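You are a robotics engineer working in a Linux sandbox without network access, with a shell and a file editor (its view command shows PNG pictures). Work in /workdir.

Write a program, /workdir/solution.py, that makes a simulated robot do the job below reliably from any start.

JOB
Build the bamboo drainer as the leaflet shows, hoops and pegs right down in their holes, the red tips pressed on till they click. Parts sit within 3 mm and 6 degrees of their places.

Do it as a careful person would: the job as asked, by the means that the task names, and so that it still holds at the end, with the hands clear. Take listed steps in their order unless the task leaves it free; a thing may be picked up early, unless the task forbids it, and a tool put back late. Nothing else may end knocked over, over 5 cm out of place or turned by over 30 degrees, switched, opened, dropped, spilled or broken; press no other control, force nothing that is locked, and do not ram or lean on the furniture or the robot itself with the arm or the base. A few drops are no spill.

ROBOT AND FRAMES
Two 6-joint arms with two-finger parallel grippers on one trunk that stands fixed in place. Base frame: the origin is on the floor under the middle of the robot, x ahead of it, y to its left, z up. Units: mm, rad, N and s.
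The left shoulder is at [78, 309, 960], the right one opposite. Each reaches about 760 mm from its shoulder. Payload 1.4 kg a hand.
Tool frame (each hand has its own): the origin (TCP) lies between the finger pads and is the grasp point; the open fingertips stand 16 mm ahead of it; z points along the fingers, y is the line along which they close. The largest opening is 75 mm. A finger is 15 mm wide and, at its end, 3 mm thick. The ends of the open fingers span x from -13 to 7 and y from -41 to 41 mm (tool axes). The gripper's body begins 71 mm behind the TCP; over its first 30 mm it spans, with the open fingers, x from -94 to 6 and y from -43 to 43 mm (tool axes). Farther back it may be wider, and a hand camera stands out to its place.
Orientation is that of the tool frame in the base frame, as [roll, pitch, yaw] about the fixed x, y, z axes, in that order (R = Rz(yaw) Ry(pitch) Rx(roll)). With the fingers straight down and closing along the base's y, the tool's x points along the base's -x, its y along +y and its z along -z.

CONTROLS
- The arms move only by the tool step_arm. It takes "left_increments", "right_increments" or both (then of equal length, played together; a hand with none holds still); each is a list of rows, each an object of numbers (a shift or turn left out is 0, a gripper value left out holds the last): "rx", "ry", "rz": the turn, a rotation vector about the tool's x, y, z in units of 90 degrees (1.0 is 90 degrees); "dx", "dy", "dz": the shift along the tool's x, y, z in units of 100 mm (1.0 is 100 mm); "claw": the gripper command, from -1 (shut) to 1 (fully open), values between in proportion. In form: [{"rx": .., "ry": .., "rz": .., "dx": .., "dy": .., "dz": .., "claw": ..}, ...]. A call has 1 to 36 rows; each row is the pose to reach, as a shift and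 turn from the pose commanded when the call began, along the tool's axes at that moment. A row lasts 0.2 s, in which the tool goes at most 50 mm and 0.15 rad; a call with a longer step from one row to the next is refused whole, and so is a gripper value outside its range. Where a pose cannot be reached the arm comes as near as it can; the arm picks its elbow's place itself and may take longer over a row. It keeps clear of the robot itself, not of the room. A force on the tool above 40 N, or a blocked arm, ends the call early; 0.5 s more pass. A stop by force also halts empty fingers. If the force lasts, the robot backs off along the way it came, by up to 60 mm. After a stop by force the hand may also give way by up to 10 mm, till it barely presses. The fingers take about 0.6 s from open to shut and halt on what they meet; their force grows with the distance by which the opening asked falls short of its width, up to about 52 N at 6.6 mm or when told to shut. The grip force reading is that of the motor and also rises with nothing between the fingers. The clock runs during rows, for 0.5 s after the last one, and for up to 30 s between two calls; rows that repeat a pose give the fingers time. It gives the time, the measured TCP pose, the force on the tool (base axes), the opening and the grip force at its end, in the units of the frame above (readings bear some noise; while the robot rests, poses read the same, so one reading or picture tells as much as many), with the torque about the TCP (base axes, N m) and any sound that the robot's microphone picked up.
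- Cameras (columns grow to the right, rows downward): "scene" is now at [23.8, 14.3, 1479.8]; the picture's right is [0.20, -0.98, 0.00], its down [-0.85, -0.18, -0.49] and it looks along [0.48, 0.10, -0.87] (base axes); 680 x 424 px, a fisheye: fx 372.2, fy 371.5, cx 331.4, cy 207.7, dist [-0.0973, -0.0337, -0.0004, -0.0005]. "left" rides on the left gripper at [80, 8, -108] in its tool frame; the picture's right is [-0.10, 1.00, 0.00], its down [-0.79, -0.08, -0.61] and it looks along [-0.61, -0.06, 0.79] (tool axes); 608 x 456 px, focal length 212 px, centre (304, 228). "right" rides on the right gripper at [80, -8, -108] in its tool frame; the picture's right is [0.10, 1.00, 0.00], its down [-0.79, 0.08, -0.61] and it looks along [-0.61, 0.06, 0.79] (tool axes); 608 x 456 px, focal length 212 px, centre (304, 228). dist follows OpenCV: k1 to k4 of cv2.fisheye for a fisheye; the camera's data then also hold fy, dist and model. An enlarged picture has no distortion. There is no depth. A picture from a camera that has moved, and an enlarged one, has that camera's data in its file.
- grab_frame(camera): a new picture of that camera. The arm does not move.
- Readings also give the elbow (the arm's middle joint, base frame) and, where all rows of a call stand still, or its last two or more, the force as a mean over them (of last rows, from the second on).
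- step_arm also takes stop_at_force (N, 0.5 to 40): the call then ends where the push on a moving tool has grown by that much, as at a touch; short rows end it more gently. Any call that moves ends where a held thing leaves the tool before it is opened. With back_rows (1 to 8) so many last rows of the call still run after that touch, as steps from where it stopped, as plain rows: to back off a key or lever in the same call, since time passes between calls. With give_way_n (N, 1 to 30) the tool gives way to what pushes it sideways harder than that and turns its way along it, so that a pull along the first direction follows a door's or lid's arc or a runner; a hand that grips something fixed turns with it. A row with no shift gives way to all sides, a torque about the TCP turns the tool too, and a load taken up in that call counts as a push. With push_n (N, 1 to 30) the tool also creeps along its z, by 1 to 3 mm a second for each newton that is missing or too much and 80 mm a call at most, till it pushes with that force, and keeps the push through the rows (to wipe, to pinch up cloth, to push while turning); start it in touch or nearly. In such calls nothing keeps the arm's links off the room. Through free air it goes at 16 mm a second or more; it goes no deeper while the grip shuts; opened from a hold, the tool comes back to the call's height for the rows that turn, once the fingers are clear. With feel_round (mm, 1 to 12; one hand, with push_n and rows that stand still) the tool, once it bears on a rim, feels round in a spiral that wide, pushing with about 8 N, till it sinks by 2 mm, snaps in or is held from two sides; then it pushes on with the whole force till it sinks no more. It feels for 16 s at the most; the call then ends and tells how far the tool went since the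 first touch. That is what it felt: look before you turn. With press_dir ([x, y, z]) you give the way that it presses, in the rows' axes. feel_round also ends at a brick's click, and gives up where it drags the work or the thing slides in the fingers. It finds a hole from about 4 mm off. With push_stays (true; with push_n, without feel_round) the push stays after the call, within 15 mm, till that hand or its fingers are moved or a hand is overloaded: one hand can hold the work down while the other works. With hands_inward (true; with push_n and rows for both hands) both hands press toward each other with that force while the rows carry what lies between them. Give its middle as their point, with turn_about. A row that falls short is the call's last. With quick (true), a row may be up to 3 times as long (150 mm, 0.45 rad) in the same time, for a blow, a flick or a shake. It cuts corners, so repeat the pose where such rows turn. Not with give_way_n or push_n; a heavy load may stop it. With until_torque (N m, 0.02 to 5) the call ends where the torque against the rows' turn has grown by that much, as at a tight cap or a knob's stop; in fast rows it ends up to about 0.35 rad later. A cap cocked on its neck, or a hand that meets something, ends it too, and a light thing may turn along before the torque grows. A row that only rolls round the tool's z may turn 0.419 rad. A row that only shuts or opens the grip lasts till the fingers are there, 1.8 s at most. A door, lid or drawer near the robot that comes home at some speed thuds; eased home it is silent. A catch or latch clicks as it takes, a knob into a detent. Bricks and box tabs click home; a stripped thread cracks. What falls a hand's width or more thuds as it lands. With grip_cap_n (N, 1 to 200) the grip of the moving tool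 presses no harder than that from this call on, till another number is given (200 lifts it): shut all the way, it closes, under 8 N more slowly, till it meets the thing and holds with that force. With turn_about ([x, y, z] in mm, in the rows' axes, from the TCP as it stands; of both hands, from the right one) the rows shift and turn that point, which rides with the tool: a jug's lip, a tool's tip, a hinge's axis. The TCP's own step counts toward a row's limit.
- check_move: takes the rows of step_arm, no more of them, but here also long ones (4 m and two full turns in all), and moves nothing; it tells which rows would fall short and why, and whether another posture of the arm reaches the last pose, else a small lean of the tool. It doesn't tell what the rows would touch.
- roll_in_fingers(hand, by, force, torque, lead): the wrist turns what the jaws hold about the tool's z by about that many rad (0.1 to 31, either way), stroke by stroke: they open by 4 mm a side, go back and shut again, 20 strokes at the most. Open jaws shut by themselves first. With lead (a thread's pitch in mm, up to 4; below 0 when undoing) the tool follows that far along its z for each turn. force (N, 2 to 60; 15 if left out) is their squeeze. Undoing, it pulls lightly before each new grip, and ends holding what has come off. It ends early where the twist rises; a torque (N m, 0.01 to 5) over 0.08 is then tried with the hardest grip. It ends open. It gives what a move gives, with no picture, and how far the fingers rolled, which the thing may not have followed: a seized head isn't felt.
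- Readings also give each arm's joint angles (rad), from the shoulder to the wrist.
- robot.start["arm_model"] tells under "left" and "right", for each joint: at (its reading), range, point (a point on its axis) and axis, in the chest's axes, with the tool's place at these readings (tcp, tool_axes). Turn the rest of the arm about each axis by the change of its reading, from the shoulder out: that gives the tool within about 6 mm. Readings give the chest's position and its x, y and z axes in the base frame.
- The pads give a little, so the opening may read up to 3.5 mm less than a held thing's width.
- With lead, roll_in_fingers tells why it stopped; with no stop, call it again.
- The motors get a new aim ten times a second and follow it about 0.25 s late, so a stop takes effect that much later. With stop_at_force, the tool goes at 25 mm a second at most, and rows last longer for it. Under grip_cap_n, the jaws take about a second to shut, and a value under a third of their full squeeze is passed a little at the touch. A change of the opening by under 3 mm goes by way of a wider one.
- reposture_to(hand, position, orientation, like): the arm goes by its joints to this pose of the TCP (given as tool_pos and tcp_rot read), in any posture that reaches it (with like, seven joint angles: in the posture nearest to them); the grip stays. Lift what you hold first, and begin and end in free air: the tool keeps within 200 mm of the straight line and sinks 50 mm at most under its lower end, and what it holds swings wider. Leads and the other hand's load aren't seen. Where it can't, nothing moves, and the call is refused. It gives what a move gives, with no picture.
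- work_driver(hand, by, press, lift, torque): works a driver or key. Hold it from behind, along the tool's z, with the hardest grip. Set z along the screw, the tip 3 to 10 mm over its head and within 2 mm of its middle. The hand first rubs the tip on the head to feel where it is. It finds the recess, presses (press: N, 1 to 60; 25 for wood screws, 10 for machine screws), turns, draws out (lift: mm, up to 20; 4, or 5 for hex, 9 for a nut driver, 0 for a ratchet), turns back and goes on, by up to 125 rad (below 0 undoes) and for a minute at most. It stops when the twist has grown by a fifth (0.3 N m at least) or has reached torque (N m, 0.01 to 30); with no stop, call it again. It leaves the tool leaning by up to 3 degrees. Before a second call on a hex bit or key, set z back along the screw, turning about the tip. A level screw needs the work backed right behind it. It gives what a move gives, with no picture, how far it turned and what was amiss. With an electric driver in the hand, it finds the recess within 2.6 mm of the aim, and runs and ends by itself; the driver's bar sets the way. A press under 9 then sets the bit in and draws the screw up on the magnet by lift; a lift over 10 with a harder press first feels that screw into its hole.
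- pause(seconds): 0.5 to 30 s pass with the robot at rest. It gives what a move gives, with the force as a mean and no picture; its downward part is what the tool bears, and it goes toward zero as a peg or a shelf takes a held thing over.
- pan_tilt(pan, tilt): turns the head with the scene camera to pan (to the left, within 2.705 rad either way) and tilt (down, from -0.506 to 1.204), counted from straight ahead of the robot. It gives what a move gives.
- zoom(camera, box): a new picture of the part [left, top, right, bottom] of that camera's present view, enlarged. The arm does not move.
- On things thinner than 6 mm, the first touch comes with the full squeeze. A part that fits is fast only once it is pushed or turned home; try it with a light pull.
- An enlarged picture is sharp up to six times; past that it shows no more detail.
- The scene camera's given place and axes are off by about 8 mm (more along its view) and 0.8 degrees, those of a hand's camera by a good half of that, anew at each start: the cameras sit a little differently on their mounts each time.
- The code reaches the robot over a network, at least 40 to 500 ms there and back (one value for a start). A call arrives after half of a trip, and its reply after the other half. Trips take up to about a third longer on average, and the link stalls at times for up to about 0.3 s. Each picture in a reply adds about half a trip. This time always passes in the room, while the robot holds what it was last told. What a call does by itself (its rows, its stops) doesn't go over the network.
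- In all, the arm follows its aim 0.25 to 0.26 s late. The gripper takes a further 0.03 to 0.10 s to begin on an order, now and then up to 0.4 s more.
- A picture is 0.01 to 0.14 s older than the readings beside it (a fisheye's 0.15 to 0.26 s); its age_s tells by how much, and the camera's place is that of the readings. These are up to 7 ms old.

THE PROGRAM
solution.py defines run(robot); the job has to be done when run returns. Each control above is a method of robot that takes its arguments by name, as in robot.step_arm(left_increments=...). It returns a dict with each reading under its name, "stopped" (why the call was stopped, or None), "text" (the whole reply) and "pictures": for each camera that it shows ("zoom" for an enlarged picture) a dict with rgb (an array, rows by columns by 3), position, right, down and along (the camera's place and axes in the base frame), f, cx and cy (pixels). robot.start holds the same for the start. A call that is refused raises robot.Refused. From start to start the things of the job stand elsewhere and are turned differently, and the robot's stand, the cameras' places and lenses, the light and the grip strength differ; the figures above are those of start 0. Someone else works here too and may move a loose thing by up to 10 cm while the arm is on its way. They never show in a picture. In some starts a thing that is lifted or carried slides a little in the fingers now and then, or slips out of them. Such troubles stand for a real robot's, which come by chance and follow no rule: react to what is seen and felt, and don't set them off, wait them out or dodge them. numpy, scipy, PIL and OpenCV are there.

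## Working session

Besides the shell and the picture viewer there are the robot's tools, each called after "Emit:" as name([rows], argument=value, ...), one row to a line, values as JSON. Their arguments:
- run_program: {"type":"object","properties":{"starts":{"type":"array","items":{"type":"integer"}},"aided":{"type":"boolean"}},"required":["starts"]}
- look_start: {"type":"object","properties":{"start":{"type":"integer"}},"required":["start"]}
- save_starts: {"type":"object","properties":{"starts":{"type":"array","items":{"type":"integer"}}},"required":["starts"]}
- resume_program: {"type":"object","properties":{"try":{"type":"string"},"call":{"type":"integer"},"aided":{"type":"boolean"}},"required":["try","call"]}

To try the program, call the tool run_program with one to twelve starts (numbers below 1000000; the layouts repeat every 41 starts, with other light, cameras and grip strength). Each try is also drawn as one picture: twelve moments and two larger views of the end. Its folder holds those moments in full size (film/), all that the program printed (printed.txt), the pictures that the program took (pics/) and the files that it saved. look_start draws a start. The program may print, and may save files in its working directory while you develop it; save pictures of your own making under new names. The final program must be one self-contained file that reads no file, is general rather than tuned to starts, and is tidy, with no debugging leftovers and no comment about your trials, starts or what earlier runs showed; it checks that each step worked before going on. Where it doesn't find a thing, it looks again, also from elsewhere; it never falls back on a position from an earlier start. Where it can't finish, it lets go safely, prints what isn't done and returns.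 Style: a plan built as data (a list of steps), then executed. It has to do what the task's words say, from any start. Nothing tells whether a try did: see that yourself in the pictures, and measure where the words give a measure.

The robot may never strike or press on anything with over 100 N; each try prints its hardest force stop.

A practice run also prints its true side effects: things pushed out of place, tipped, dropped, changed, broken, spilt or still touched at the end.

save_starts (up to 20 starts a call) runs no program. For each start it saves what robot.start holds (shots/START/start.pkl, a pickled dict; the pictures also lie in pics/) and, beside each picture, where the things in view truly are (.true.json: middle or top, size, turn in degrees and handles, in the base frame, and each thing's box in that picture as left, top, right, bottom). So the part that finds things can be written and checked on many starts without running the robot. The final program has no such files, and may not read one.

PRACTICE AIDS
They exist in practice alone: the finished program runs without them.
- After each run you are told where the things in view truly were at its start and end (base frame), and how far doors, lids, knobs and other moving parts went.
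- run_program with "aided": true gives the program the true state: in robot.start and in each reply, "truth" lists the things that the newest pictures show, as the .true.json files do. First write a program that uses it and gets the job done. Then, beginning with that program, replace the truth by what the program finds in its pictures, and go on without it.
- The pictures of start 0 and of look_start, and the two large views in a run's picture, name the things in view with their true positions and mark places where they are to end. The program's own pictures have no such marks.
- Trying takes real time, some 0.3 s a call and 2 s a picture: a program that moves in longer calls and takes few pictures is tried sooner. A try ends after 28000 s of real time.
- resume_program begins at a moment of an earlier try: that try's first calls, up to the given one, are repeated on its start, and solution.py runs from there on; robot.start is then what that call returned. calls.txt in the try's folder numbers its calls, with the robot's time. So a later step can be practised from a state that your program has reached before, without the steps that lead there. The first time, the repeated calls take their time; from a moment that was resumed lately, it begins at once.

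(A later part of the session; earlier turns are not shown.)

Emit:
run_program(starts=[0])

```text
start 0: the program ran to its end; ended at 2 s after 9 calls; force stops 0; side effects: none; picture: runs/004_start0/film.png
truly, at the start (base frame, mm): drainer base middle [499.0, -68.0, 758.0], turned 95.0 degrees; tall plate hoop middle [504.0, 266.0, 801.0], turned -85.0 degrees; tall plate hoop middle [511.0, 178.0, 801.0], turned -85.0 degrees; low plate hoop middle [500.0, 310.0, 783.0], turned -85.0 degrees; low plate hoop middle [507.0, 222.0, 783.0], turned -85.0 degrees; cutlery cup middle [636.0, 300.0, 805.0], turned -85.0 degrees; cup divider middle [674.0, 231.0, 815.0], turned 85.0 degrees; long cup peg middle [591.0, -359.0, 810.0], turned -99.0 degrees; long cup peg middle [581.0, -428.0, 810.0], turned -99.0 degrees; short cup peg middle [527.0, -349.0, 790.0], turned -99.0 degrees; short cup peg middle [517.0, -418.0, 790.0], turned -99.0 degrees; peg tip middle [463.0, -339.0, 770.0], turned 81.0 degrees; peg tip middle [452.0, -408.0, 770.0], turned 81.0 degrees; peg tip middle [405.0, -299.0, 770.0], turned -86.0 degrees; peg tip middle [377.0, -402.0, 770.0], turned 131.0 degrees; peg packing middle [502.0, -381.0, 750.0], turned -99.0 degrees
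truly, at the end (base frame, mm): drainer base middle [499.0, -68.0, 758.0], turned 95.0 degrees; tall plate hoop middle [504.0, 266.0, 801.0], turned -85.0 degrees; tall plate hoop middle [511.0, 178.0, 801.0], turned -85.0 degrees; low plate hoop middle [500.0, 310.0, 783.0], turned -85.0 degrees; low plate hoop middle [507.0, 222.0, 783.0], turned -85.0 degrees; cutlery cup middle [636.0, 300.0, 805.0], turned -85.0 degrees; cup divider middle [674.0, 231.0, 815.0], turned 85.0 degrees; long cup peg middle [591.0, -359.0, 810.0], turned -99.0 degrees; long cup peg middle [581.0, -428.0, 810.0], turned -99.0 degrees; short cup peg middle [527.0, -349.0, 790.0], turned -99.0 degrees; short cup peg middle [517.0, -418.0, 790.0], turned -99.0 degrees; peg tip middle [463.0, -339.0, 770.0], turned 81.0 degrees; peg tip middle [452.0, -408.0, 770.0], turned 81.0 degrees; peg tip middle [405.0, -299.0, 770.0], turned -86.0 degrees; peg tip middle [377.0, -402.0, 770.0], turned 131.0 degrees; peg packing middle [502.0, -381.0, 750.0], turned -99.0 degrees
3.53 times; it has an f, cx and cy of its own
6.82 times; it has an f, cx and cy of its own
6.82 times; it has an f, cx and cy of its own
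6.82 times; it has an f, cx and cy of its own
6.82 times; it has an f, cx and cy of its own
4.74 times; it has an f, cx and cy of its own
3.91 times; it has an f, cx and cy of its own
4.81 times; it has an f, cx and cy of its own
```

View /workdir/runs/004_start0/pics/002_zoom.png

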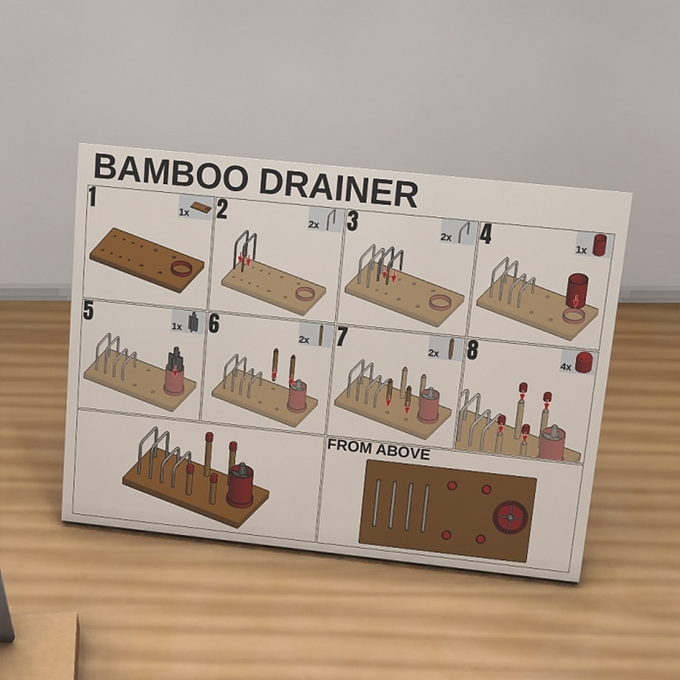

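```bash
cd /workdir && python3 -c "
from PIL import Image
ims=[Image.open(f'runs/004_start0/pics/00{i}_zoom.png') for i in (3,4,5,6)]
print([i.size for i in ims])
W=Image.new('RGB',(1360,1360))
for k,i in enumerate(ims): W.paste(i,((k%2)*680,(k//2)*680))
W.save('pics/leaf.png')
ims=[Image.open(f'runs/004_start0/pics/00{i}_zoom.png') for i in (7,8,9)]
W=Image.new('RGB',(2040,680))
for k,i in enumerate(ims): W.paste(i,(k*680,0))
W.save('pics/parts.png')
"
```

```text
[(680, 680), (680, 680), (680, 680), (680, 680)]
```

View /workdir/pics/leaf.png

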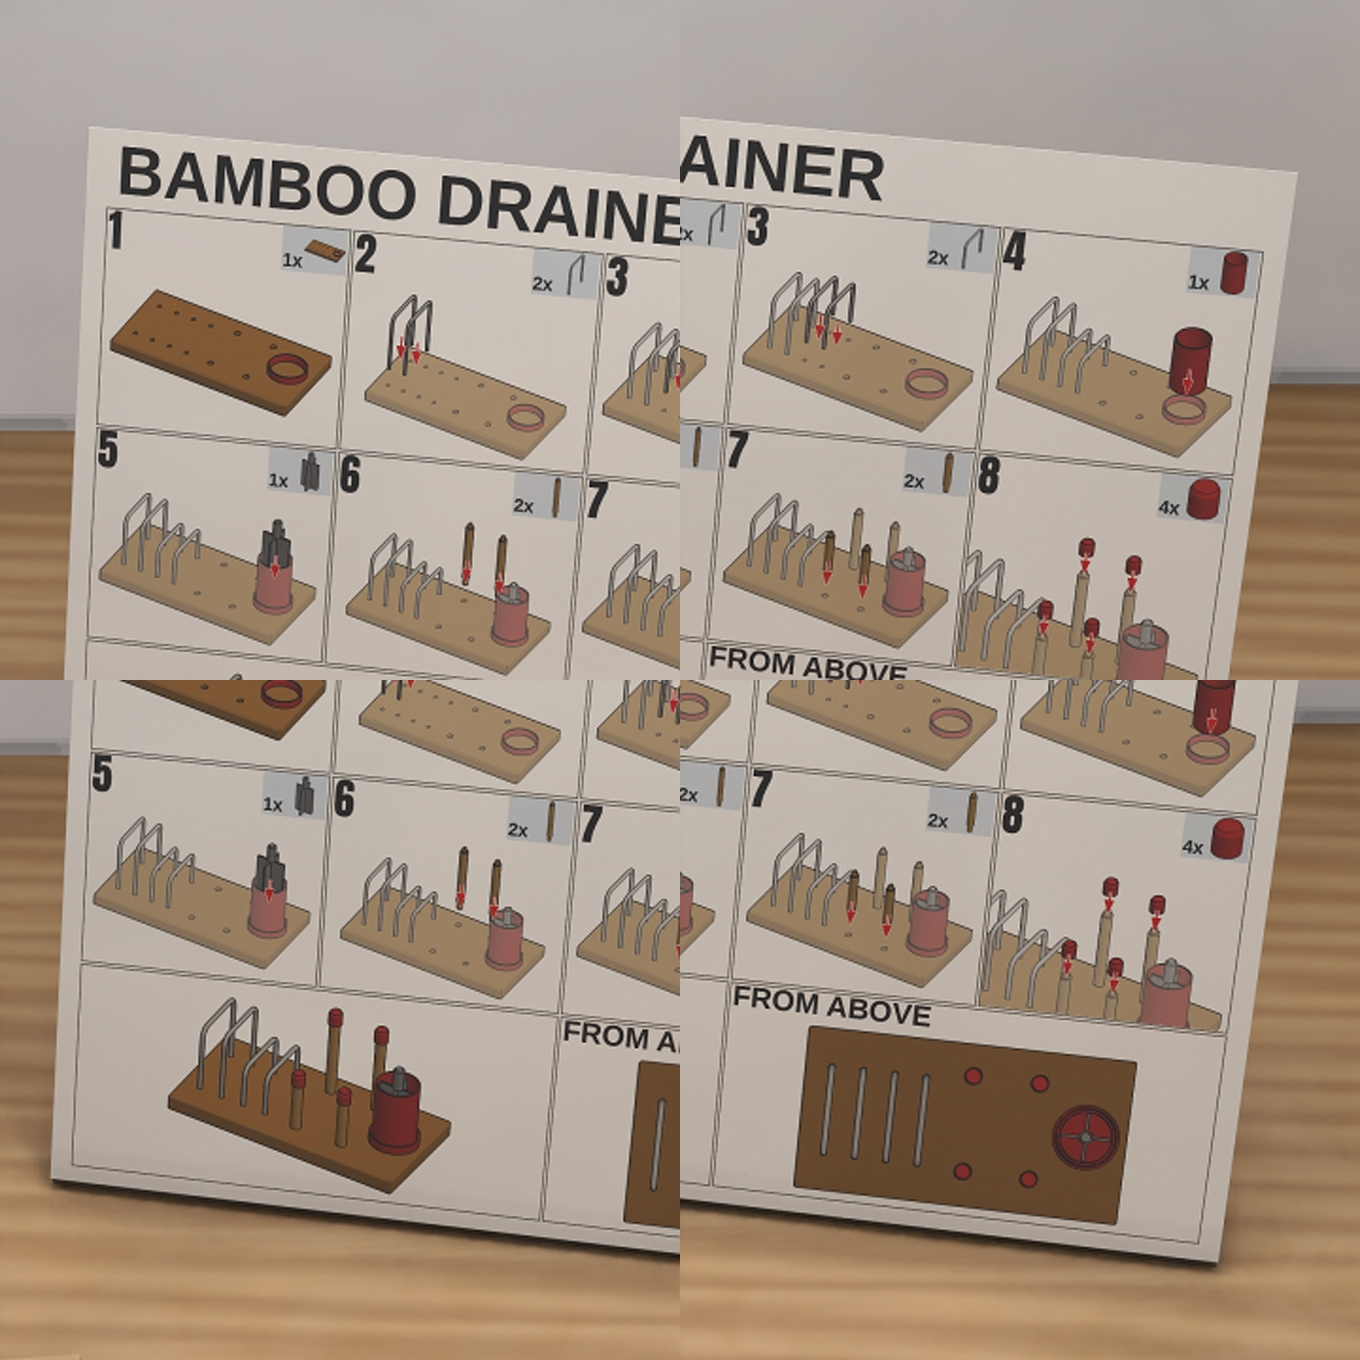

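View /workdir/pics/parts.png

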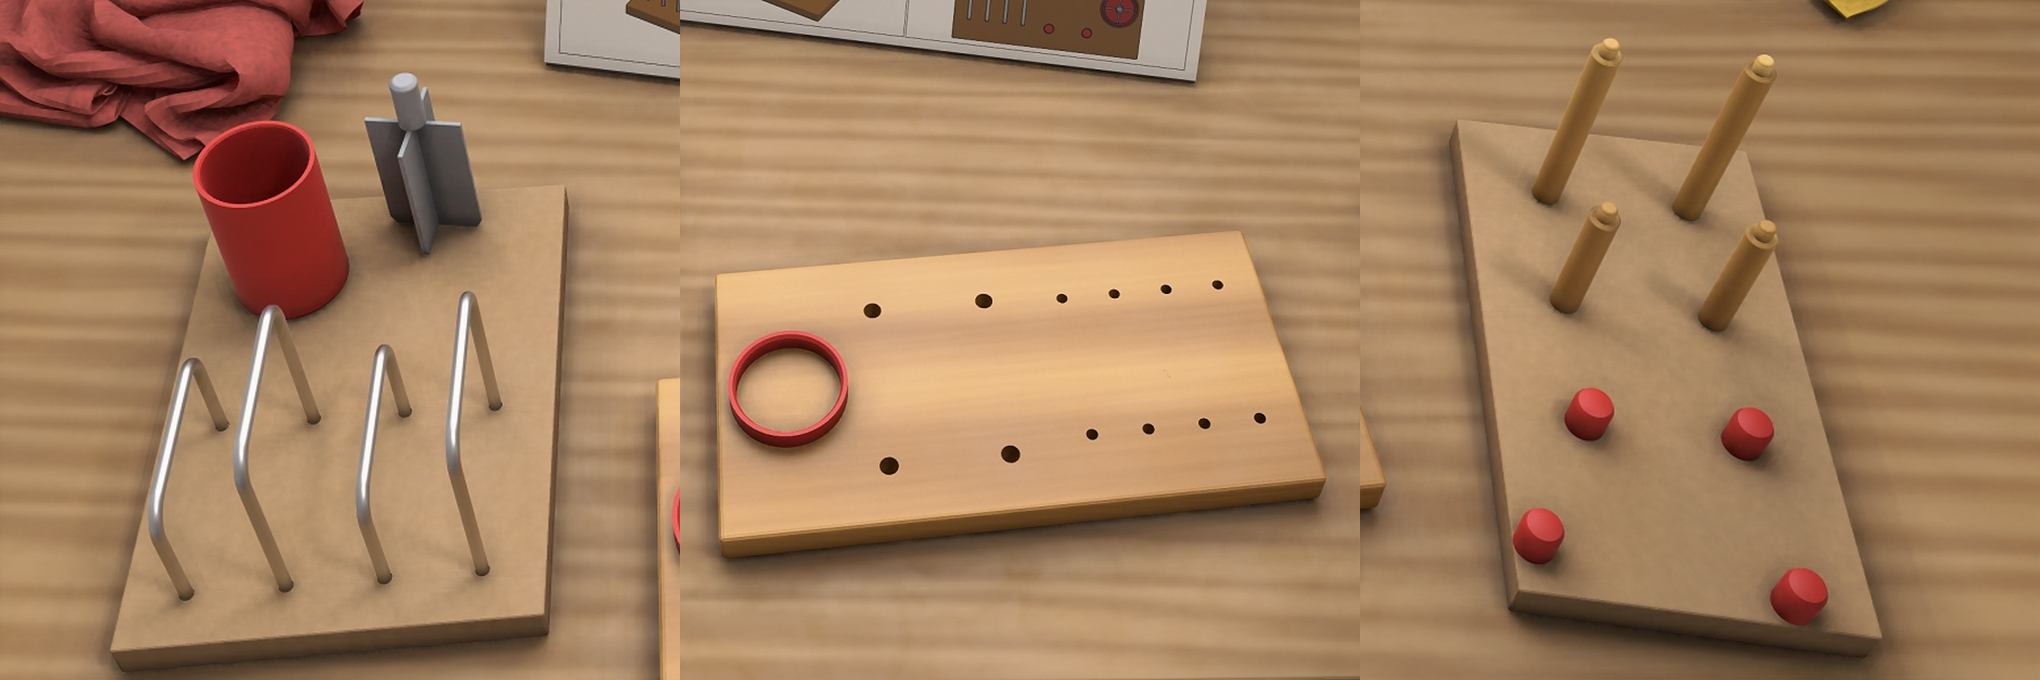

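```bash
cd /workdir && cat > solution.py <<'EOF'
import numpy as np
from PIL import Image
def run(robot):
    r = robot.pan_tilt(pan=0.0, tilt=0.65)
    r = robot.zoom(camera='scene', box=[220,120,440,290])
EOF
python3 - <<'EOF'
import pickle
from PIL import Image
W=Image.new('RGB',(4*510,5*318))
for s in range(20):
    d=pickle.load(open(f'/workdir/shots/{s}/start.pkl','rb'))
    print(s,d['chest position'],d['chest axes'][0],d['left_tool_pos'],d['right_tool_pos'],d['head pan, tilt'],d['pictures']['scene']['f'],d['pictures']['left']['f'],d['pictures']['right']['f'])
    W.paste(Image.fromarray(d['pictures']['scene']['rgb']).resize((510,318)),((s%4)*510,(s//4)*318))
W.save('/workdir/pics/all.png')
EOF
```

```text
0 [-0.1, 0.0, 960.1] [1.0, 0.0, 0.0] [280.3, 438.9, 965.8] [245.5, -485.5, 964.9] [0.202, 1.056] 372.2 212.5 212.5
1 [-0.1, 0.0, 959.9] [1.0, 0.0, 0.0] [270.3, 455.0, 965.8] [348.8, -190.6, 966.5] [-0.096, 1.201] 372.2 212.5 212.5
2 [-0.0, 0.2, 960.0] [1.0, 0.0, 0.0] [308.3, 127.4, 967.3] [302.5, -142.6, 966.7] [-0.03, 1.154] 372.2 212.5 212.5
3 [-0.4, 0.1, 960.0] [1.0, 0.0004, 0.0] [268.1, 457.2, 963.9] [258.6, -471.7, 1022.1] [0.258, 0.944] 372.2 212.5 212.5
4 [-0.0, -0.0, 960.1] [1.0, 0.0, 0.0] [349.0, 236.2, 966.6] [288.6, -418.2, 962.8] [0.065, 0.939] 372.2 212.5 212.5
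5 [-0.0, -0.2, 960.0] [1.0, 0.0, 0.0] [300.8, 144.1, 997.2] [266.6, -72.5, 1010.2] [-0.033, 1.1] 372.2 212.5 212.5
6 [-0.2, -0.1, 960.0] [1.0, 0.0, 0.0] [232.8, 500.0, 966.5] [284.4, -427.7, 962.9] [0.227, 1.141] 372.2 212.5 212.5
7 [-0.0, -0.1, 960.0] [1.0, 0.0004, 0.0] [306.3, 124.7, 993.4] [320.8, -103.6, 965.8] [-0.37, 0.979] 372.2 212.5 212.5
8 [-0.0, -0.1, 959.9] [1.0, 0.0, 0.0] [303.9, 144.8, 1015.2] [303.4, -141.7, 993.8] [0.173, 0.89] 372.2 212.5 212.5
9 [0.1, -0.1, 960.1] [1.0, 0.0, 0.0] [266.4, 68.2, 966.4] [297.0, -151.4, 1005.9] [-0.232, 1.089] 372.2 212.5 212.5
10 [0.3, -0.1, 960.1] [1.0, 0.0004, 0.0] [346.8, 192.4, 966.3] [281.7, -431.3, 964.2] [-0.265, 1.201] 372.2 212.5 212.5
11 [0.0, 0.2, 960.0] [1.0, 0.0004, 0.0] [280.2, 180.0, 1027.9] [284.0, -432.5, 984.6] [0.188, 1.201] 372.2 212.5 212.5
12 [0.1, -0.1, 959.9] [1.0, 0.0, 0.0] [284.2, 431.8, 997.4] [238.4, -493.4, 965.0] [0.222, 0.696] 372.2 212.5 212.5
13 [0.1, -0.0, 959.9] [1.0, 0.0004, 0.0] [308.7, 123.7, 991.5] [267.4, -457.2, 963.7] [0.501, 1.201] 372.2 212.5 212.5
14 [0.0, 0.0, 960.0] [1.0, 0.0004, 0.0] [269.2, 455.5, 964.3] [254.1, -471.6, 965.0] [-0.021, 0.817] 372.2 212.5 212.5
15 [-0.1, 0.1, 960.0] [1.0, 0.0, 0.0] [292.5, 411.9, 964.7] [224.5, -504.6, 965.4] [0.288, 0.88] 372.2 212.5 212.5
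16 [0.2, -0.0, 960.1] [1.0, 0.0, 0.0] [349.6, 179.9, 969.7] [310.1, -124.6, 965.9] [-0.316, 1.201] 372.2 212.5 212.5
17 [0.1, -0.0, 960.0] [1.0, 0.0, 0.0] [296.2, 408.2, 963.0] [214.8, -509.0, 1011.2] [0.105, 1.201] 372.2 212.5 212.5
18 [-0.1, 0.0, 960.0] [1.0, 0.0, 0.0] [294.4, 404.5, 964.6] [318.6, -235.8, 992.1] [-0.171, 1.19] 372.2 212.5 212.5
19 [0.0, -0.1, 959.9] [1.0, 0.0, 0.0] [247.6, 484.5, 964.9] [278.3, -444.9, 994.1] [0.187, 1.18] 372.2 212.5 212.5
```

View /workdir/pics/all.png

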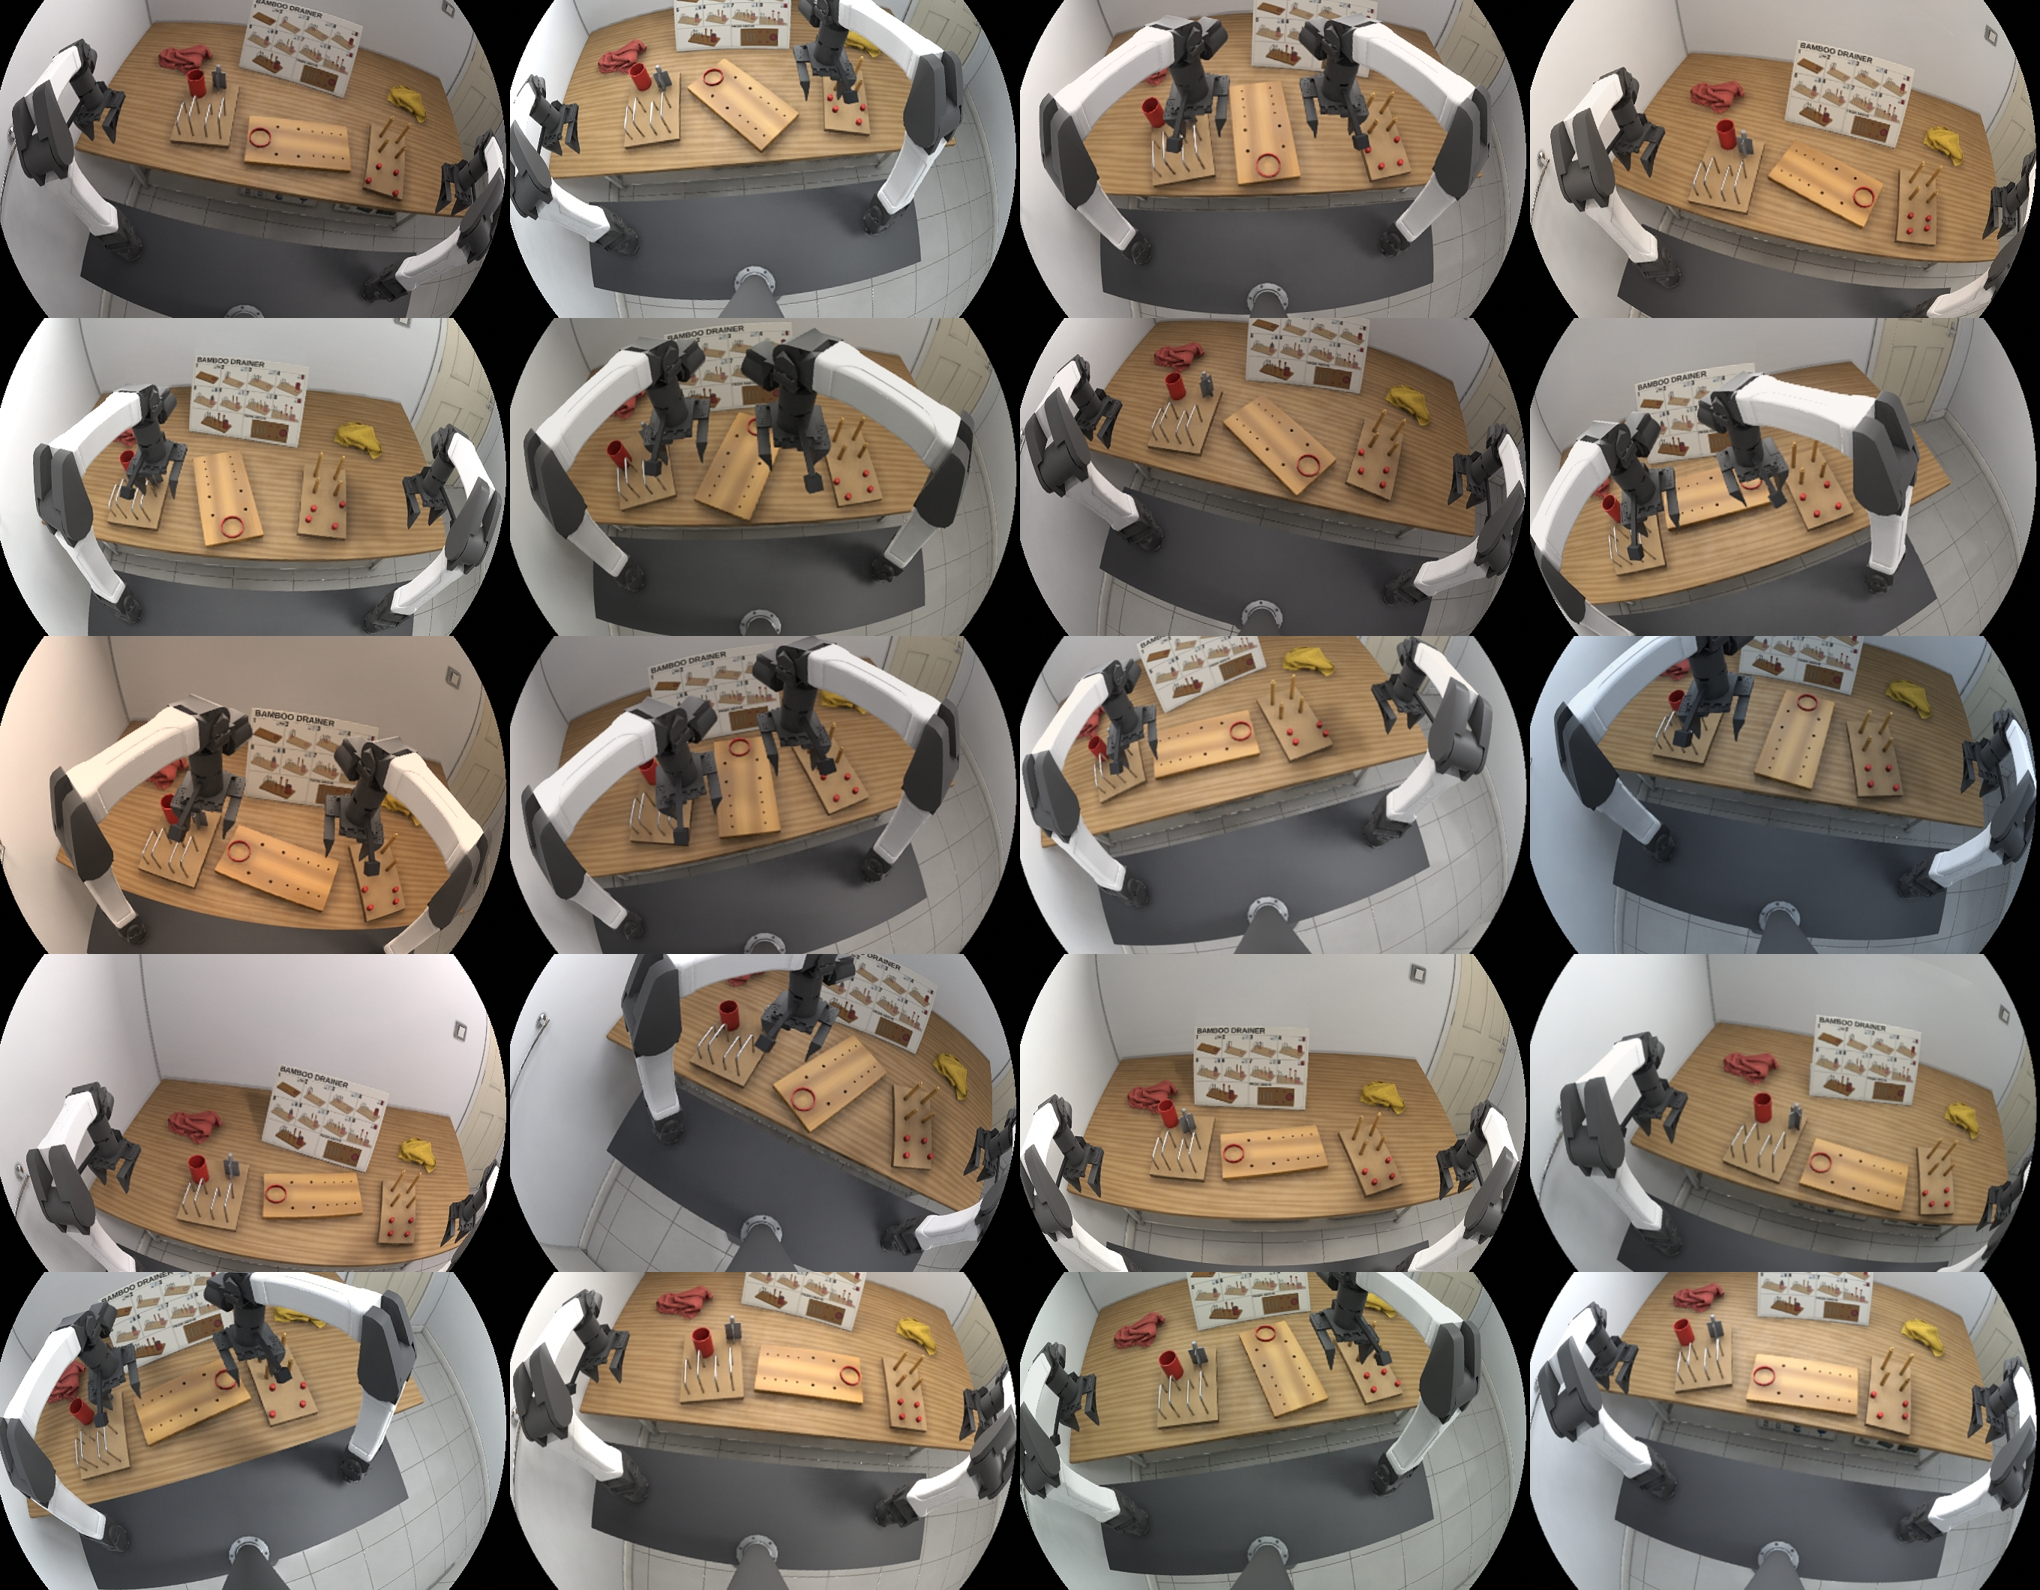

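```bash
mkdir -p /workdir/dev && cd /workdir && cat > solution.py <<'EOF'
import numpy as np, time, os, pickle
from scipy.spatial.transform import Rotation as Rot
def pose(r,h):
    T=np.eye(4); T[:3,3]=r[h+'_tool_pos']; T[:3,:3]=Rot.from_euler('xyz',r[h+'_tcp_rot']).as_matrix(); return T
def rows(A,B,claw=None,step=35.,ang=0.12,hold=0):
    D=np.linalg.inv(A)@B; rv=Rot.from_matrix(D[:3,:3]).as_rotvec(); d=D[:3,3]
    n=int(max(1,np.ceil(np.linalg.norm(d)/step),np.ceil(np.linalg.norm(rv)/ang)))
    out=[]
    for s in list(np.arange(1,n+1)/n)+[1]*hold:
        row=dict(zip(('dx','dy','dz','rx','ry','rz'),map(float,np.r_[d*s/100,rv*s/(np.pi/2)])))
        if claw is not None: row['claw']=claw
        out.append(row)
    return out
def mk(p,az,tilt,spin=0):
    R=Rot.from_euler('z',az,degrees=True)*Rot.from_euler('y',180-tilt,degrees=True)*Rot.from_euler('z',spin,degrees=True)
    T=np.eye(4);T[:3,:3]=R.as_matrix();T[:3,3]=p;return T
def run(robot):
    print(os.getcwd(), os.listdir('.'))
    r=robot.start
    A=pose(r,'left'); B=mk([400,250,950],0,20)
    t=time.time()
    c=robot.check_move(left_increments=rows(A,B)); print(c)
    r=robot.step_arm(left_increments=rows(A,B))
    print(time.time()-t, r['text'], list(r.keys()), list(r['pictures'].keys()))
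    def err(r,B):
        D=pose(r,'left'); return np.round(D[:3,3]-B[:3,3],1), np.round(np.degrees(Rot.from_matrix(D[:3,:3]@B[:3,:3].T).as_rotvec()),2), r['left_force']
    print(err(r,B))
    t=time.time(); r=robot.pause(seconds=1.0); print(time.time()-t,err(r,B))
    for d in ([1,0,0],[1,0,0],[1,0,0],[1,0,0],[2,0,0],[2,0,0],[-2,0,0],[-2,0,0],[-2,0,0],[-2,0,0],[0,2,0],[0,2,0],[0,2,0],[0,-2,0],[0,-2,0],[0,-2,0],[0,0,2],[0,0,2],[0,0,2],[0,0,-2],[0,0,-2],[0,0,-2],[0,0,-2]):
        C=B.copy(); C[:3,3]+=d
        t=time.time(); r=robot.step_arm(left_increments=rows(B,C)); B=C
        print(d,round(time.time()-t,2),r['time'],r['left_tool_pos'],err(r,B))
    C=mk([400,100,950],0,20)
    r=robot.reposture_to(hand='left',position=list(C[:3,3]),orientation=list(Rot.from_matrix(C[:3,:3]).as_euler('xyz')))
    print(r['text']); print(err(r,C))
    r=robot.pan_tilt(pan=0.2,tilt=0.9)
    robot.grab_frame(camera='scene')
    t=time.time(); r=robot.zoom(camera='scene',box=[220,20,440,260]); print(time.time()-t)
    t=time.time(); r=robot.zoom(camera='left',box=[204,128,404,328]); print(time.time()-t, r['text'][-80:], {k:(v if k!='rgb' else v.shape) for k,v in r['pictures']['zoom'].items()})
    t=time.time(); r=robot.grab_frame(camera='left'); print(time.time()-t)
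    B=mk([400,100,950],0,20,90)
    r=robot.step_arm(left_increments=rows(C,B,claw=-1))
    r=robot.zoom(camera='scene',box=[220,20,440,260])
    r=robot.zoom(camera='left',box=[204,128,404,328])
    pickle.dump(1,open('test.pkl','wb'))
EOF
```

```text
(no output)
```

Emit:
run_program(starts=[0])

```text
start 0: the program ran to its end; ended at 28 s after 35 calls; force stops 0; side effects: none; picture: runs/005_start0/film.png
truly, at the start (base frame, mm): drainer base middle [499.0, -68.0, 758.0], turned 95.0 degrees; tall plate hoop middle [504.0, 266.0, 801.0], turned -85.0 degrees; tall plate hoop middle [511.0, 178.0, 801.0], turned -85.0 degrees; low plate hoop middle [500.0, 310.0, 783.0], turned -85.0 degrees; low plate hoop middle [507.0, 222.0, 783.0], turned -85.0 degrees; cutlery cup middle [636.0, 300.0, 805.0], turned -85.0 degrees; cup divider middle [674.0, 231.0, 815.0], turned 85.0 degrees; long cup peg middle [591.0, -359.0, 810.0], turned -99.0 degrees; long cup peg middle [581.0, -428.0, 810.0], turned -99.0 degrees; short cup peg middle [527.0, -349.0, 790.0], turned -99.0 degrees; short cup peg middle [517.0, -418.0, 790.0], turned -99.0 degrees; peg tip middle [463.0, -339.0, 770.0], turned 81.0 degrees; peg tip middle [452.0, -408.0, 770.0], turned 81.0 degrees; peg tip middle [405.0, -299.0, 770.0], turned -86.0 degrees; peg tip middle [377.0, -402.0, 770.0], turned 131.0 degrees; peg packing middle [502.0, -381.0, 750.0], turned -99.0 degrees
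truly, at the end (base frame, mm): drainer base middle [499.0, -68.0, 758.0], turned 95.0 degrees; tall plate hoop middle [504.0, 266.0, 801.0], turned -85.0 degrees; tall plate hoop middle [511.0, 178.0, 801.0], turned -85.0 degrees; low plate hoop middle [500.0, 310.0, 783.0], turned -85.0 degrees; low plate hoop middle [507.0, 222.0, 783.0], turned -85.0 degrees; cutlery cup middle [636.0, 300.0, 805.0], turned -85.0 degrees; cup divider middle [674.0, 231.0, 815.0], turned 85.0 degrees; long cup peg middle [591.0, -359.0, 810.0], turned -99.0 degrees; long cup peg middle [581.0, -428.0, 810.0], turned -99.0 degrees; short cup peg middle [527.0, -349.0, 790.0], turned -99.0 degrees; short cup peg middle [517.0, -418.0, 790.0], turned -99.0 degrees; peg tip middle [463.0, -339.0, 770.0], turned 81.0 degrees; peg tip middle [452.0, -408.0, 770.0], turned 81.0 degrees; peg tip middle [405.0, -299.0, 770.0], turned -86.0 degrees; peg tip middle [377.0, -402.0, 770.0], turned 131.0 degrees; hoop packing middle [565.0, 249.0, 750.0], turned -85.0 degrees
rray([-0.36,  1.03,  0.08]), [2.6, -0.2, 0.7])
[0, 2, 0] 0.34 13.9 [399.4, 253.0, 948.4] (array([-0.6, -3. , -1.6]), array([-0.3 ,  0.98,  0.1 ]), [3.4, -1.0, 1.8])
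[0, -2, 0] 0.37 14.7 [399.1, 251.6, 948.2] (array([-0.9, -2.4, -1.8]), array([-0.3 ,  0.98, -0.07]), [1.1, 0.2, 1.5])
[0, -2, 0] 0.36 15.5 [398.7, 251.1, 947.7] (array([-1.3, -0.9, -2.3]), array([-0.3 ,  0.98, -0.2 ]), [2.3, -0.6, 0.0])
[0, -2, 0] 0.34 16.3 [398.8, 249.9, 947.5] (array([-1.2, -0.1, -2.5]), array([-0.3 ,  0.98, -0.2 ]), [2.2, 0.6, 0.9])
[0, 0, 2] 0.68 17.1 [398.8, 249.9, 947.7] (array([-1.2, -0.1, -4.3]), array([-0.3 ,  0.98, -0.2 ]), [0.3, 0.0, -0.8])
[0, 0, 2] 0.33 17.9 [398.6, 249.1, 947.8] (array([-1.4, -0.9, -6.2]), array([-0.3 ,  0.98, -0.2 ]), [0.1, 0.0, -0.8])
[0, 0, 2] 0.37 18.7 [400.0, 249.1, 950.6] (array([ 0. , -0.9, -5.4]), array([-0.36,  0.69, -0.22]), [-0.1, 0.2, -1.3])
[0, 0, -2] 0.35 19.5 [400.0, 249.2, 950.6] (array([ 0. , -0.8, -3.4]), array([-0.36,  0.69, -0.22]), [1.6, 0.5, -0.6])
[0, 0, -2] 0.4 20.4 [400.1, 249.4, 950.5] (array([ 0.1, -0.6, -1.5]), array([-0.36,  0.69, -0.22]), [1.8, -0.1, 0.2])
[0, 0, -2] 0.37 21.2 [400.2, 249.1, 949.9] (array([ 0.2, -0.9, -0.1]), array([-0.36,  0.58, -0.22]), [3.5, 0.3, 1.7])
[0, 0, -2] 0.36 22.0 [399.9, 249.0, 948.7] (array([-0.1, -1. ,  0.7]), array([-0.36,  0.69, -0.22]), [2.0, -0.7, 0.2])
time: 23.0
left_tool_pos: [398.4, 99.3, 952.4]
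left_tcp_rot: [-3.129, 0.355, 3.138]
left_force: [-4.0, 2.5, -1.6]
left_ft_torque: [-0.08, -0.06, -0.12]
left_opening: 75.0
left_grasp_force: 0.0
left_joint angles: [0.553, 0.323, 0.0, 1.552, 0.953, 1.742, 0.52]
left_elbow: [149.8, 244.9, 1209.7]
right_tool_pos: [245.2, -485.8, 964.9]
right_tcp_rot: [3.136, -0.002, 3.138]
right_force: [-0.3, 0.6, -0.2]
right_ft_torque: [0.0, 0.0, -0.04]
right_opening: 75.1
right_grasp_force: 0.0
right_joint angles: [-0.682, 0.093, 0.0, 1.789, 1.264, 1.567, -0.681]
right_elbow: [95.2, -327.2, 1224.6]
chest position: [-0.1, -0.1, 960.1]
chest axes: [[1.0, 0.0, 0.0], [0.0, 1.0, 0.0], [0.0, 0.0, 1.0]]
head pan, tilt: [0.202, 1.056]
(array([-1.6, -0.7,  2.4]), array([-0.68, -0.34, -0.45]), [-4.0, 2.5, -1.6])
0.8669865131378174
0.38982629776000977 2.28 times; it has an f, cx and cy of its own {'position': array([ 286.7,  108.5, 1025.5]), 'right': array([0.1007, 0.9947, 0.0213]), 'down': array([ 0.5258, -0.0714,  0.8477]), 'along': array([ 0.8447, -0.0742, -0.5301]), 'f': 484.5, 'cx': 304.0, 'cy': 228.0, 'age_s': 0.022, 'rgb': (456, 608, 3)}
0.4104726314544678
```

```bash
cd /workdir && head -c 5500 runs/005_start0/printed.txt; ls runs/005_start0 runs/005_start0/pics | grep -v json
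```

```text
/workdir/runs/005_start0 ['.link', 'solution.py', 'printed.txt', 'pics']
{'stopped': None, 'text': 'every row is in reach', 'every row is in reach': '', 'pictures': {}}
0.9938068389892578 time: 2.1
left_tool_pos: [395.0, 250.4, 951.8]
left_tcp_rot: [-3.133, 0.337, -3.14]
left_force: [-3.5, 0.8, -1.7]
left_ft_torque: [-0.05, 0.08, -0.05]
left_opening: 75.0
left_grasp_force: 0.0
left_joint angles: [0.148, 0.115, 0.0, 1.812, 0.881, 1.611, 0.143]
left_elbow: [111.0, 293.4, 1223.4]
right_tool_pos: [245.6, -485.5, 964.9]
right_tcp_rot: [3.136, -0.002, 3.14]
right_force: [0.2, -0.9, 0.3]
right_ft_torque: [-0.01, -0.03, -0.01]
right_opening: 75.1
right_grasp_force: 0.0
right_joint angles: [-0.682, 0.093, 0.0, 1.789, 1.264, 1.567, -0.681]
right_elbow: [95.2, -327.2, 1224.6]
left joints allow a turn about the tool's z of: [2.269, -1.92]
chest position: [-0.1, 0.0, 960.1]
chest axes: [[1.0, 0.0, 0.0], [0.0, 1.0, 0.0], [0.0, 0.0, 1.0]]
head pan, tilt: [0.202, 1.056] ['stopped', 'text', 'time', 'left_tool_pos', 'left_tcp_rot', 'left_force', 'left_ft_torque', 'left_opening', 'left_grasp_force', 'left_joint angles', 'left_elbow', 'right_tool_pos', 'right_tcp_rot', 'right_force', 'right_ft_torque', 'right_opening', 'right_grasp_force', 'right_joint angles', 'right_elbow', "left joints allow a turn about the tool's z of", 'chest position', 'chest axes', 'head pan, tilt', 'pictures'] []
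(array([-5. ,  0.4,  1.8]), array([-0.46,  0.69, -0.07]), [-3.5, 0.8, -1.7])
0.5830049514770508 (array([-4.9,  0.3,  1.9]), array([-0.57,  0.69, -0.11]), [-3.2, -0.1, -0.4])
[1, 0, 0] 0.33 4.5 [395.7, 250.4, 952.0] (array([-5.3,  0.4,  2. ]), array([-0.57,  0.52,  0.  ]), [0.0, 0.0, 0.6])
[1, 0, 0] 0.34 5.2 [395.8, 250.3, 951.4] (array([-6.2,  0.3,  1.4]), array([-0.57,  0.63, -0.11]), [-2.2, 1.9, 0.0])
[1, 0, 0] 0.76 6.0 [396.2, 250.4, 950.2] (array([-6.8,  0.4,  0.2]), array([-0.57,  0.81, -0.11]), [-2.5, 0.1, -0.5])
[1, 0, 0] 0.35 6.8 [397.2, 250.3, 951.2] (array([-6.8,  0.3,  1.2]), array([-0.57,  0.58,  0.  ]), [-3.1, 0.3, -0.7])
[2, 0, 0] 0.35 7.6 [400.4, 250.4, 951.1] (array([-5.6,  0.4,  1.1]), array([-0.57,  0.52,  0.  ]), [-3.1, 0.0, -1.5])
[2, 0, 0] 0.35 8.4 [403.1, 249.9, 951.0] (array([-4.9, -0.1,  1. ]), array([-0.57,  0.4 ,  0.  ]), [-2.2, 0.8, -1.2])
[-2, 0, 0] 0.36 9.2 [402.8, 249.3, 951.5] (array([-3.2, -0.7,  1.5]), array([-0.46,  0.4 , -0.08]), [1.7, 0.4, 1.1])
[-2, 0, 0] 0.37 10.0 [402.9, 249.5, 951.5] (array([-1.1, -0.5,  1.5]), array([-0.46,  0.4 , -0.08]), [1.1, 0.5, 0.8])
[-2, 0, 0] 0.35 10.8 [401.4, 249.5, 949.6] (array([-0.6, -0.5, -0.4]), array([-0.46,  0.69, -0.07]), [1.9, -0.2, 1.5])
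[-2, 0, 0] 0.74 11.6 [400.6, 249.6, 948.8] (array([ 0.6, -0.4, -1.2]), array([-0.41,  0.81, -0.05]), [5.2, -0.8, 1.5])
[0, 2, 0] 0.33 12.4 [399.4, 250.6, 948.6] (array([-0.6, -1.4, -1.4]), array([-0.41,  0.92,  0.06]), [4.8, -0.6, 1.2])
[0, 2, 0] 0.33 13.2 [399.4, 251.6, 948.3] (array([-0.6, -2.4, -1.7]), array([-0.36,  1.03,  0.08]), [2.6, -0.2, 0.7])
[0, 2, 0] 0.34 13.9 [399.4, 253.0, 948.4] (array([-0.6, -3. , -1.6]), array([-0.3 ,  0.98,  0.1 ]), [3.4, -1.0, 1.8])
[0, -2, 0] 0.37 14.7 [399.1, 251.6, 948.2] (array([-0.9, -2.4, -1.8]), array([-0.3 ,  0.98, -0.07]), [1.1, 0.2, 1.5])
[0, -2, 0] 0.36 15.5 [398.7, 251.1, 947.7] (array([-1.3, -0.9, -2.3]), array([-0.3 ,  0.98, -0.2 ]), [2.3, -0.6, 0.0])
[0, -2, 0] 0.34 16.3 [398.8, 249.9, 947.5] (array([-1.2, -0.1, -2.5]), array([-0.3 ,  0.98, -0.2 ]), [2.2, 0.6, 0.9])
[0, 0, 2] 0.68 17.1 [398.8, 249.9, 947.7] (array([-1.2, -0.1, -4.3]), array([-0.3 ,  0.98, -0.2 ]), [0.3, 0.0, -0.8])
[0, 0, 2] 0.33 17.9 [398.6, 249.1, 947.8] (array([-1.4, -0.9, -6.2]), array([-0.3 ,  0.98, -0.2 ]), [0.1, 0.0, -0.8])
[0, 0, 2] 0.37 18.7 [400.0, 249.1, 950.6] (array([ 0. , -0.9, -5.4]), array([-0.36,  0.69, -0.22]), [-0.1, 0.2, -1.3])
[0, 0, -2] 0.35 19.5 [400.0, 249.2, 950.6] (array([ 0. , -0.8, -3.4]), array([-0.36,  0.69, -0.22]), [1.6, 0.5, -0.6])
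[0, 0, -2] 0.4 20.4 [400.1, 249.4, 950.5] (array([ 0.1, -0.6, -1.5]), array([-0.36,  0.69, -0.22]), [1.8, -0.1, 0.2])
[0, 0, -2] 0.37 21.2 [400.2, 249.1, 949.9] (array([ 0.2, -0.9, -0.1]), array([-0.36,  0.58, -0.22]), [3.5, 0.3, 1.7])
[0, 0, -2] 0.36 22.0 [399.9, 249.0, 948.7] (array([-0.1, -1. ,  0.7]), array([-0.36,  0.69, -0.22]), [2.0, -0.7, 0.2])
time: 23.0
left_tool_pos: [398.4, 99.3, 952.4]
left_tcp_rot: [-3.129, 0.355, 3.138]
left_force: [-4.0, 2.5, -1.6]
left_ft_torque: [-0.08, -0.06, -0.12]
left_opening: 75.0
left_grasp_force: 0.0
left_joint angles: [0.553, 0.323, 0.0, 1.552, 0.953, 1.742, 0.52]
left_elbow: [149.8, 244.9, 1209.7]
right_tool_pos: [245.2, -485.8, 964.9]
right_tcp_rot: [3.136, -0.002, 3.138]
right_force: [-0.3, 0.6, -0.2]
right_ft_torque: [0.0, 0.0, -0.04]
right_opening: 75.1
right_grasp_force: 0.0
right_joint angles: [-0.682, 0.093, 0.0, 1.789, 1.264, 1.567, -0.681]
right_elbow: [95.2, -327.2, 1224.6]
chest position: [-0.1, -0.1, 960.1]
chest axes: [[1.0, 0.0, 0.0], [0.0, 1.0, 0.0], [0.0, 0.0, 1.0]]
head pan, tilt: [0.202, 1.056]
(array([-1.6, -0.7,  2.4]), array([-0.68, -0.34, -0.45]), [-4.0, 2.5, -1.6])
0.8669865131378174
0.38982629776000977 2.28 times; it has an f, cx and cy of its own {'position': array([ 286.7,  108.5, 1025.5]), 'right': array([0.1007, 0.9947, 0.0213]), 'down': array([ 0.5258, -0.0714,  0.8477]), 'along': array([ 0.8447, -0.0742, -0.5301]), 'f': 484.5, 'cx': 304.0, 'cy': 228.0, 'age_s': 0.022, 'rgb': (456, 608, 3)}
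0.4104726314544678
runs/005_start0:
calls.txt
film
film.png
pics
printed.txt
solution.py
test.pkl

runs/005_start0/pics:
000_left.png
000_right.png
000_scene.png
033_scene.png
034_zoom.png
035_zoom.png
036_left.png
038_zoom.png
039_zoom.png
```

```bash
cd /workdir && cat > dev/mont.py <<'EOF'
import sys
from PIL import Image, ImageDraw
def mont(files,out,cols=3,w=None,label=True):
    ims=[Image.open(f).convert('RGB') if isinstance(f,str) else Image.fromarray(f) for f in files]
    if w: ims=[i.resize((w,int(i.size[1]*w/i.size[0])),Image.LANCZOS) for i in ims]
    cw=max(i.size[0] for i in ims); 
    rows=[ims[k:k+cols] for k in range(0,len(ims),cols)]
    H=sum(max(i.size[1] for i in r) for r in rows)
    W=Image.new('RGB',(cw*min(cols,len(ims)),H)); y=0; k=0
    d=ImageDraw.Draw(W)
    for r in rows:
        for c,i in enumerate(r):
            W.paste(i,(c*cw,y))
            if label: d.text((c*cw+3,y+3),(files[k].split('/')[-1] if isinstance(files[k],str) else str(k)),fill=(0,255,255))
            k+=1
        y+=max(i.size[1] for i in r)
    W.save(out)
if __name__=='__main__':
    mont(sys.argv[4:],sys.argv[1],int(sys.argv[2]),int(sys.argv[3]) or None)
EOF
cd runs/005_start0/pics; python3 /workdir/dev/mont.py /workdir/pics/m.png 3 0 033_scene.png 034_zoom.png 038_zoom.png 036_left.png 035_zoom.png 039_zoom.png
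```

```text
(no output)
```

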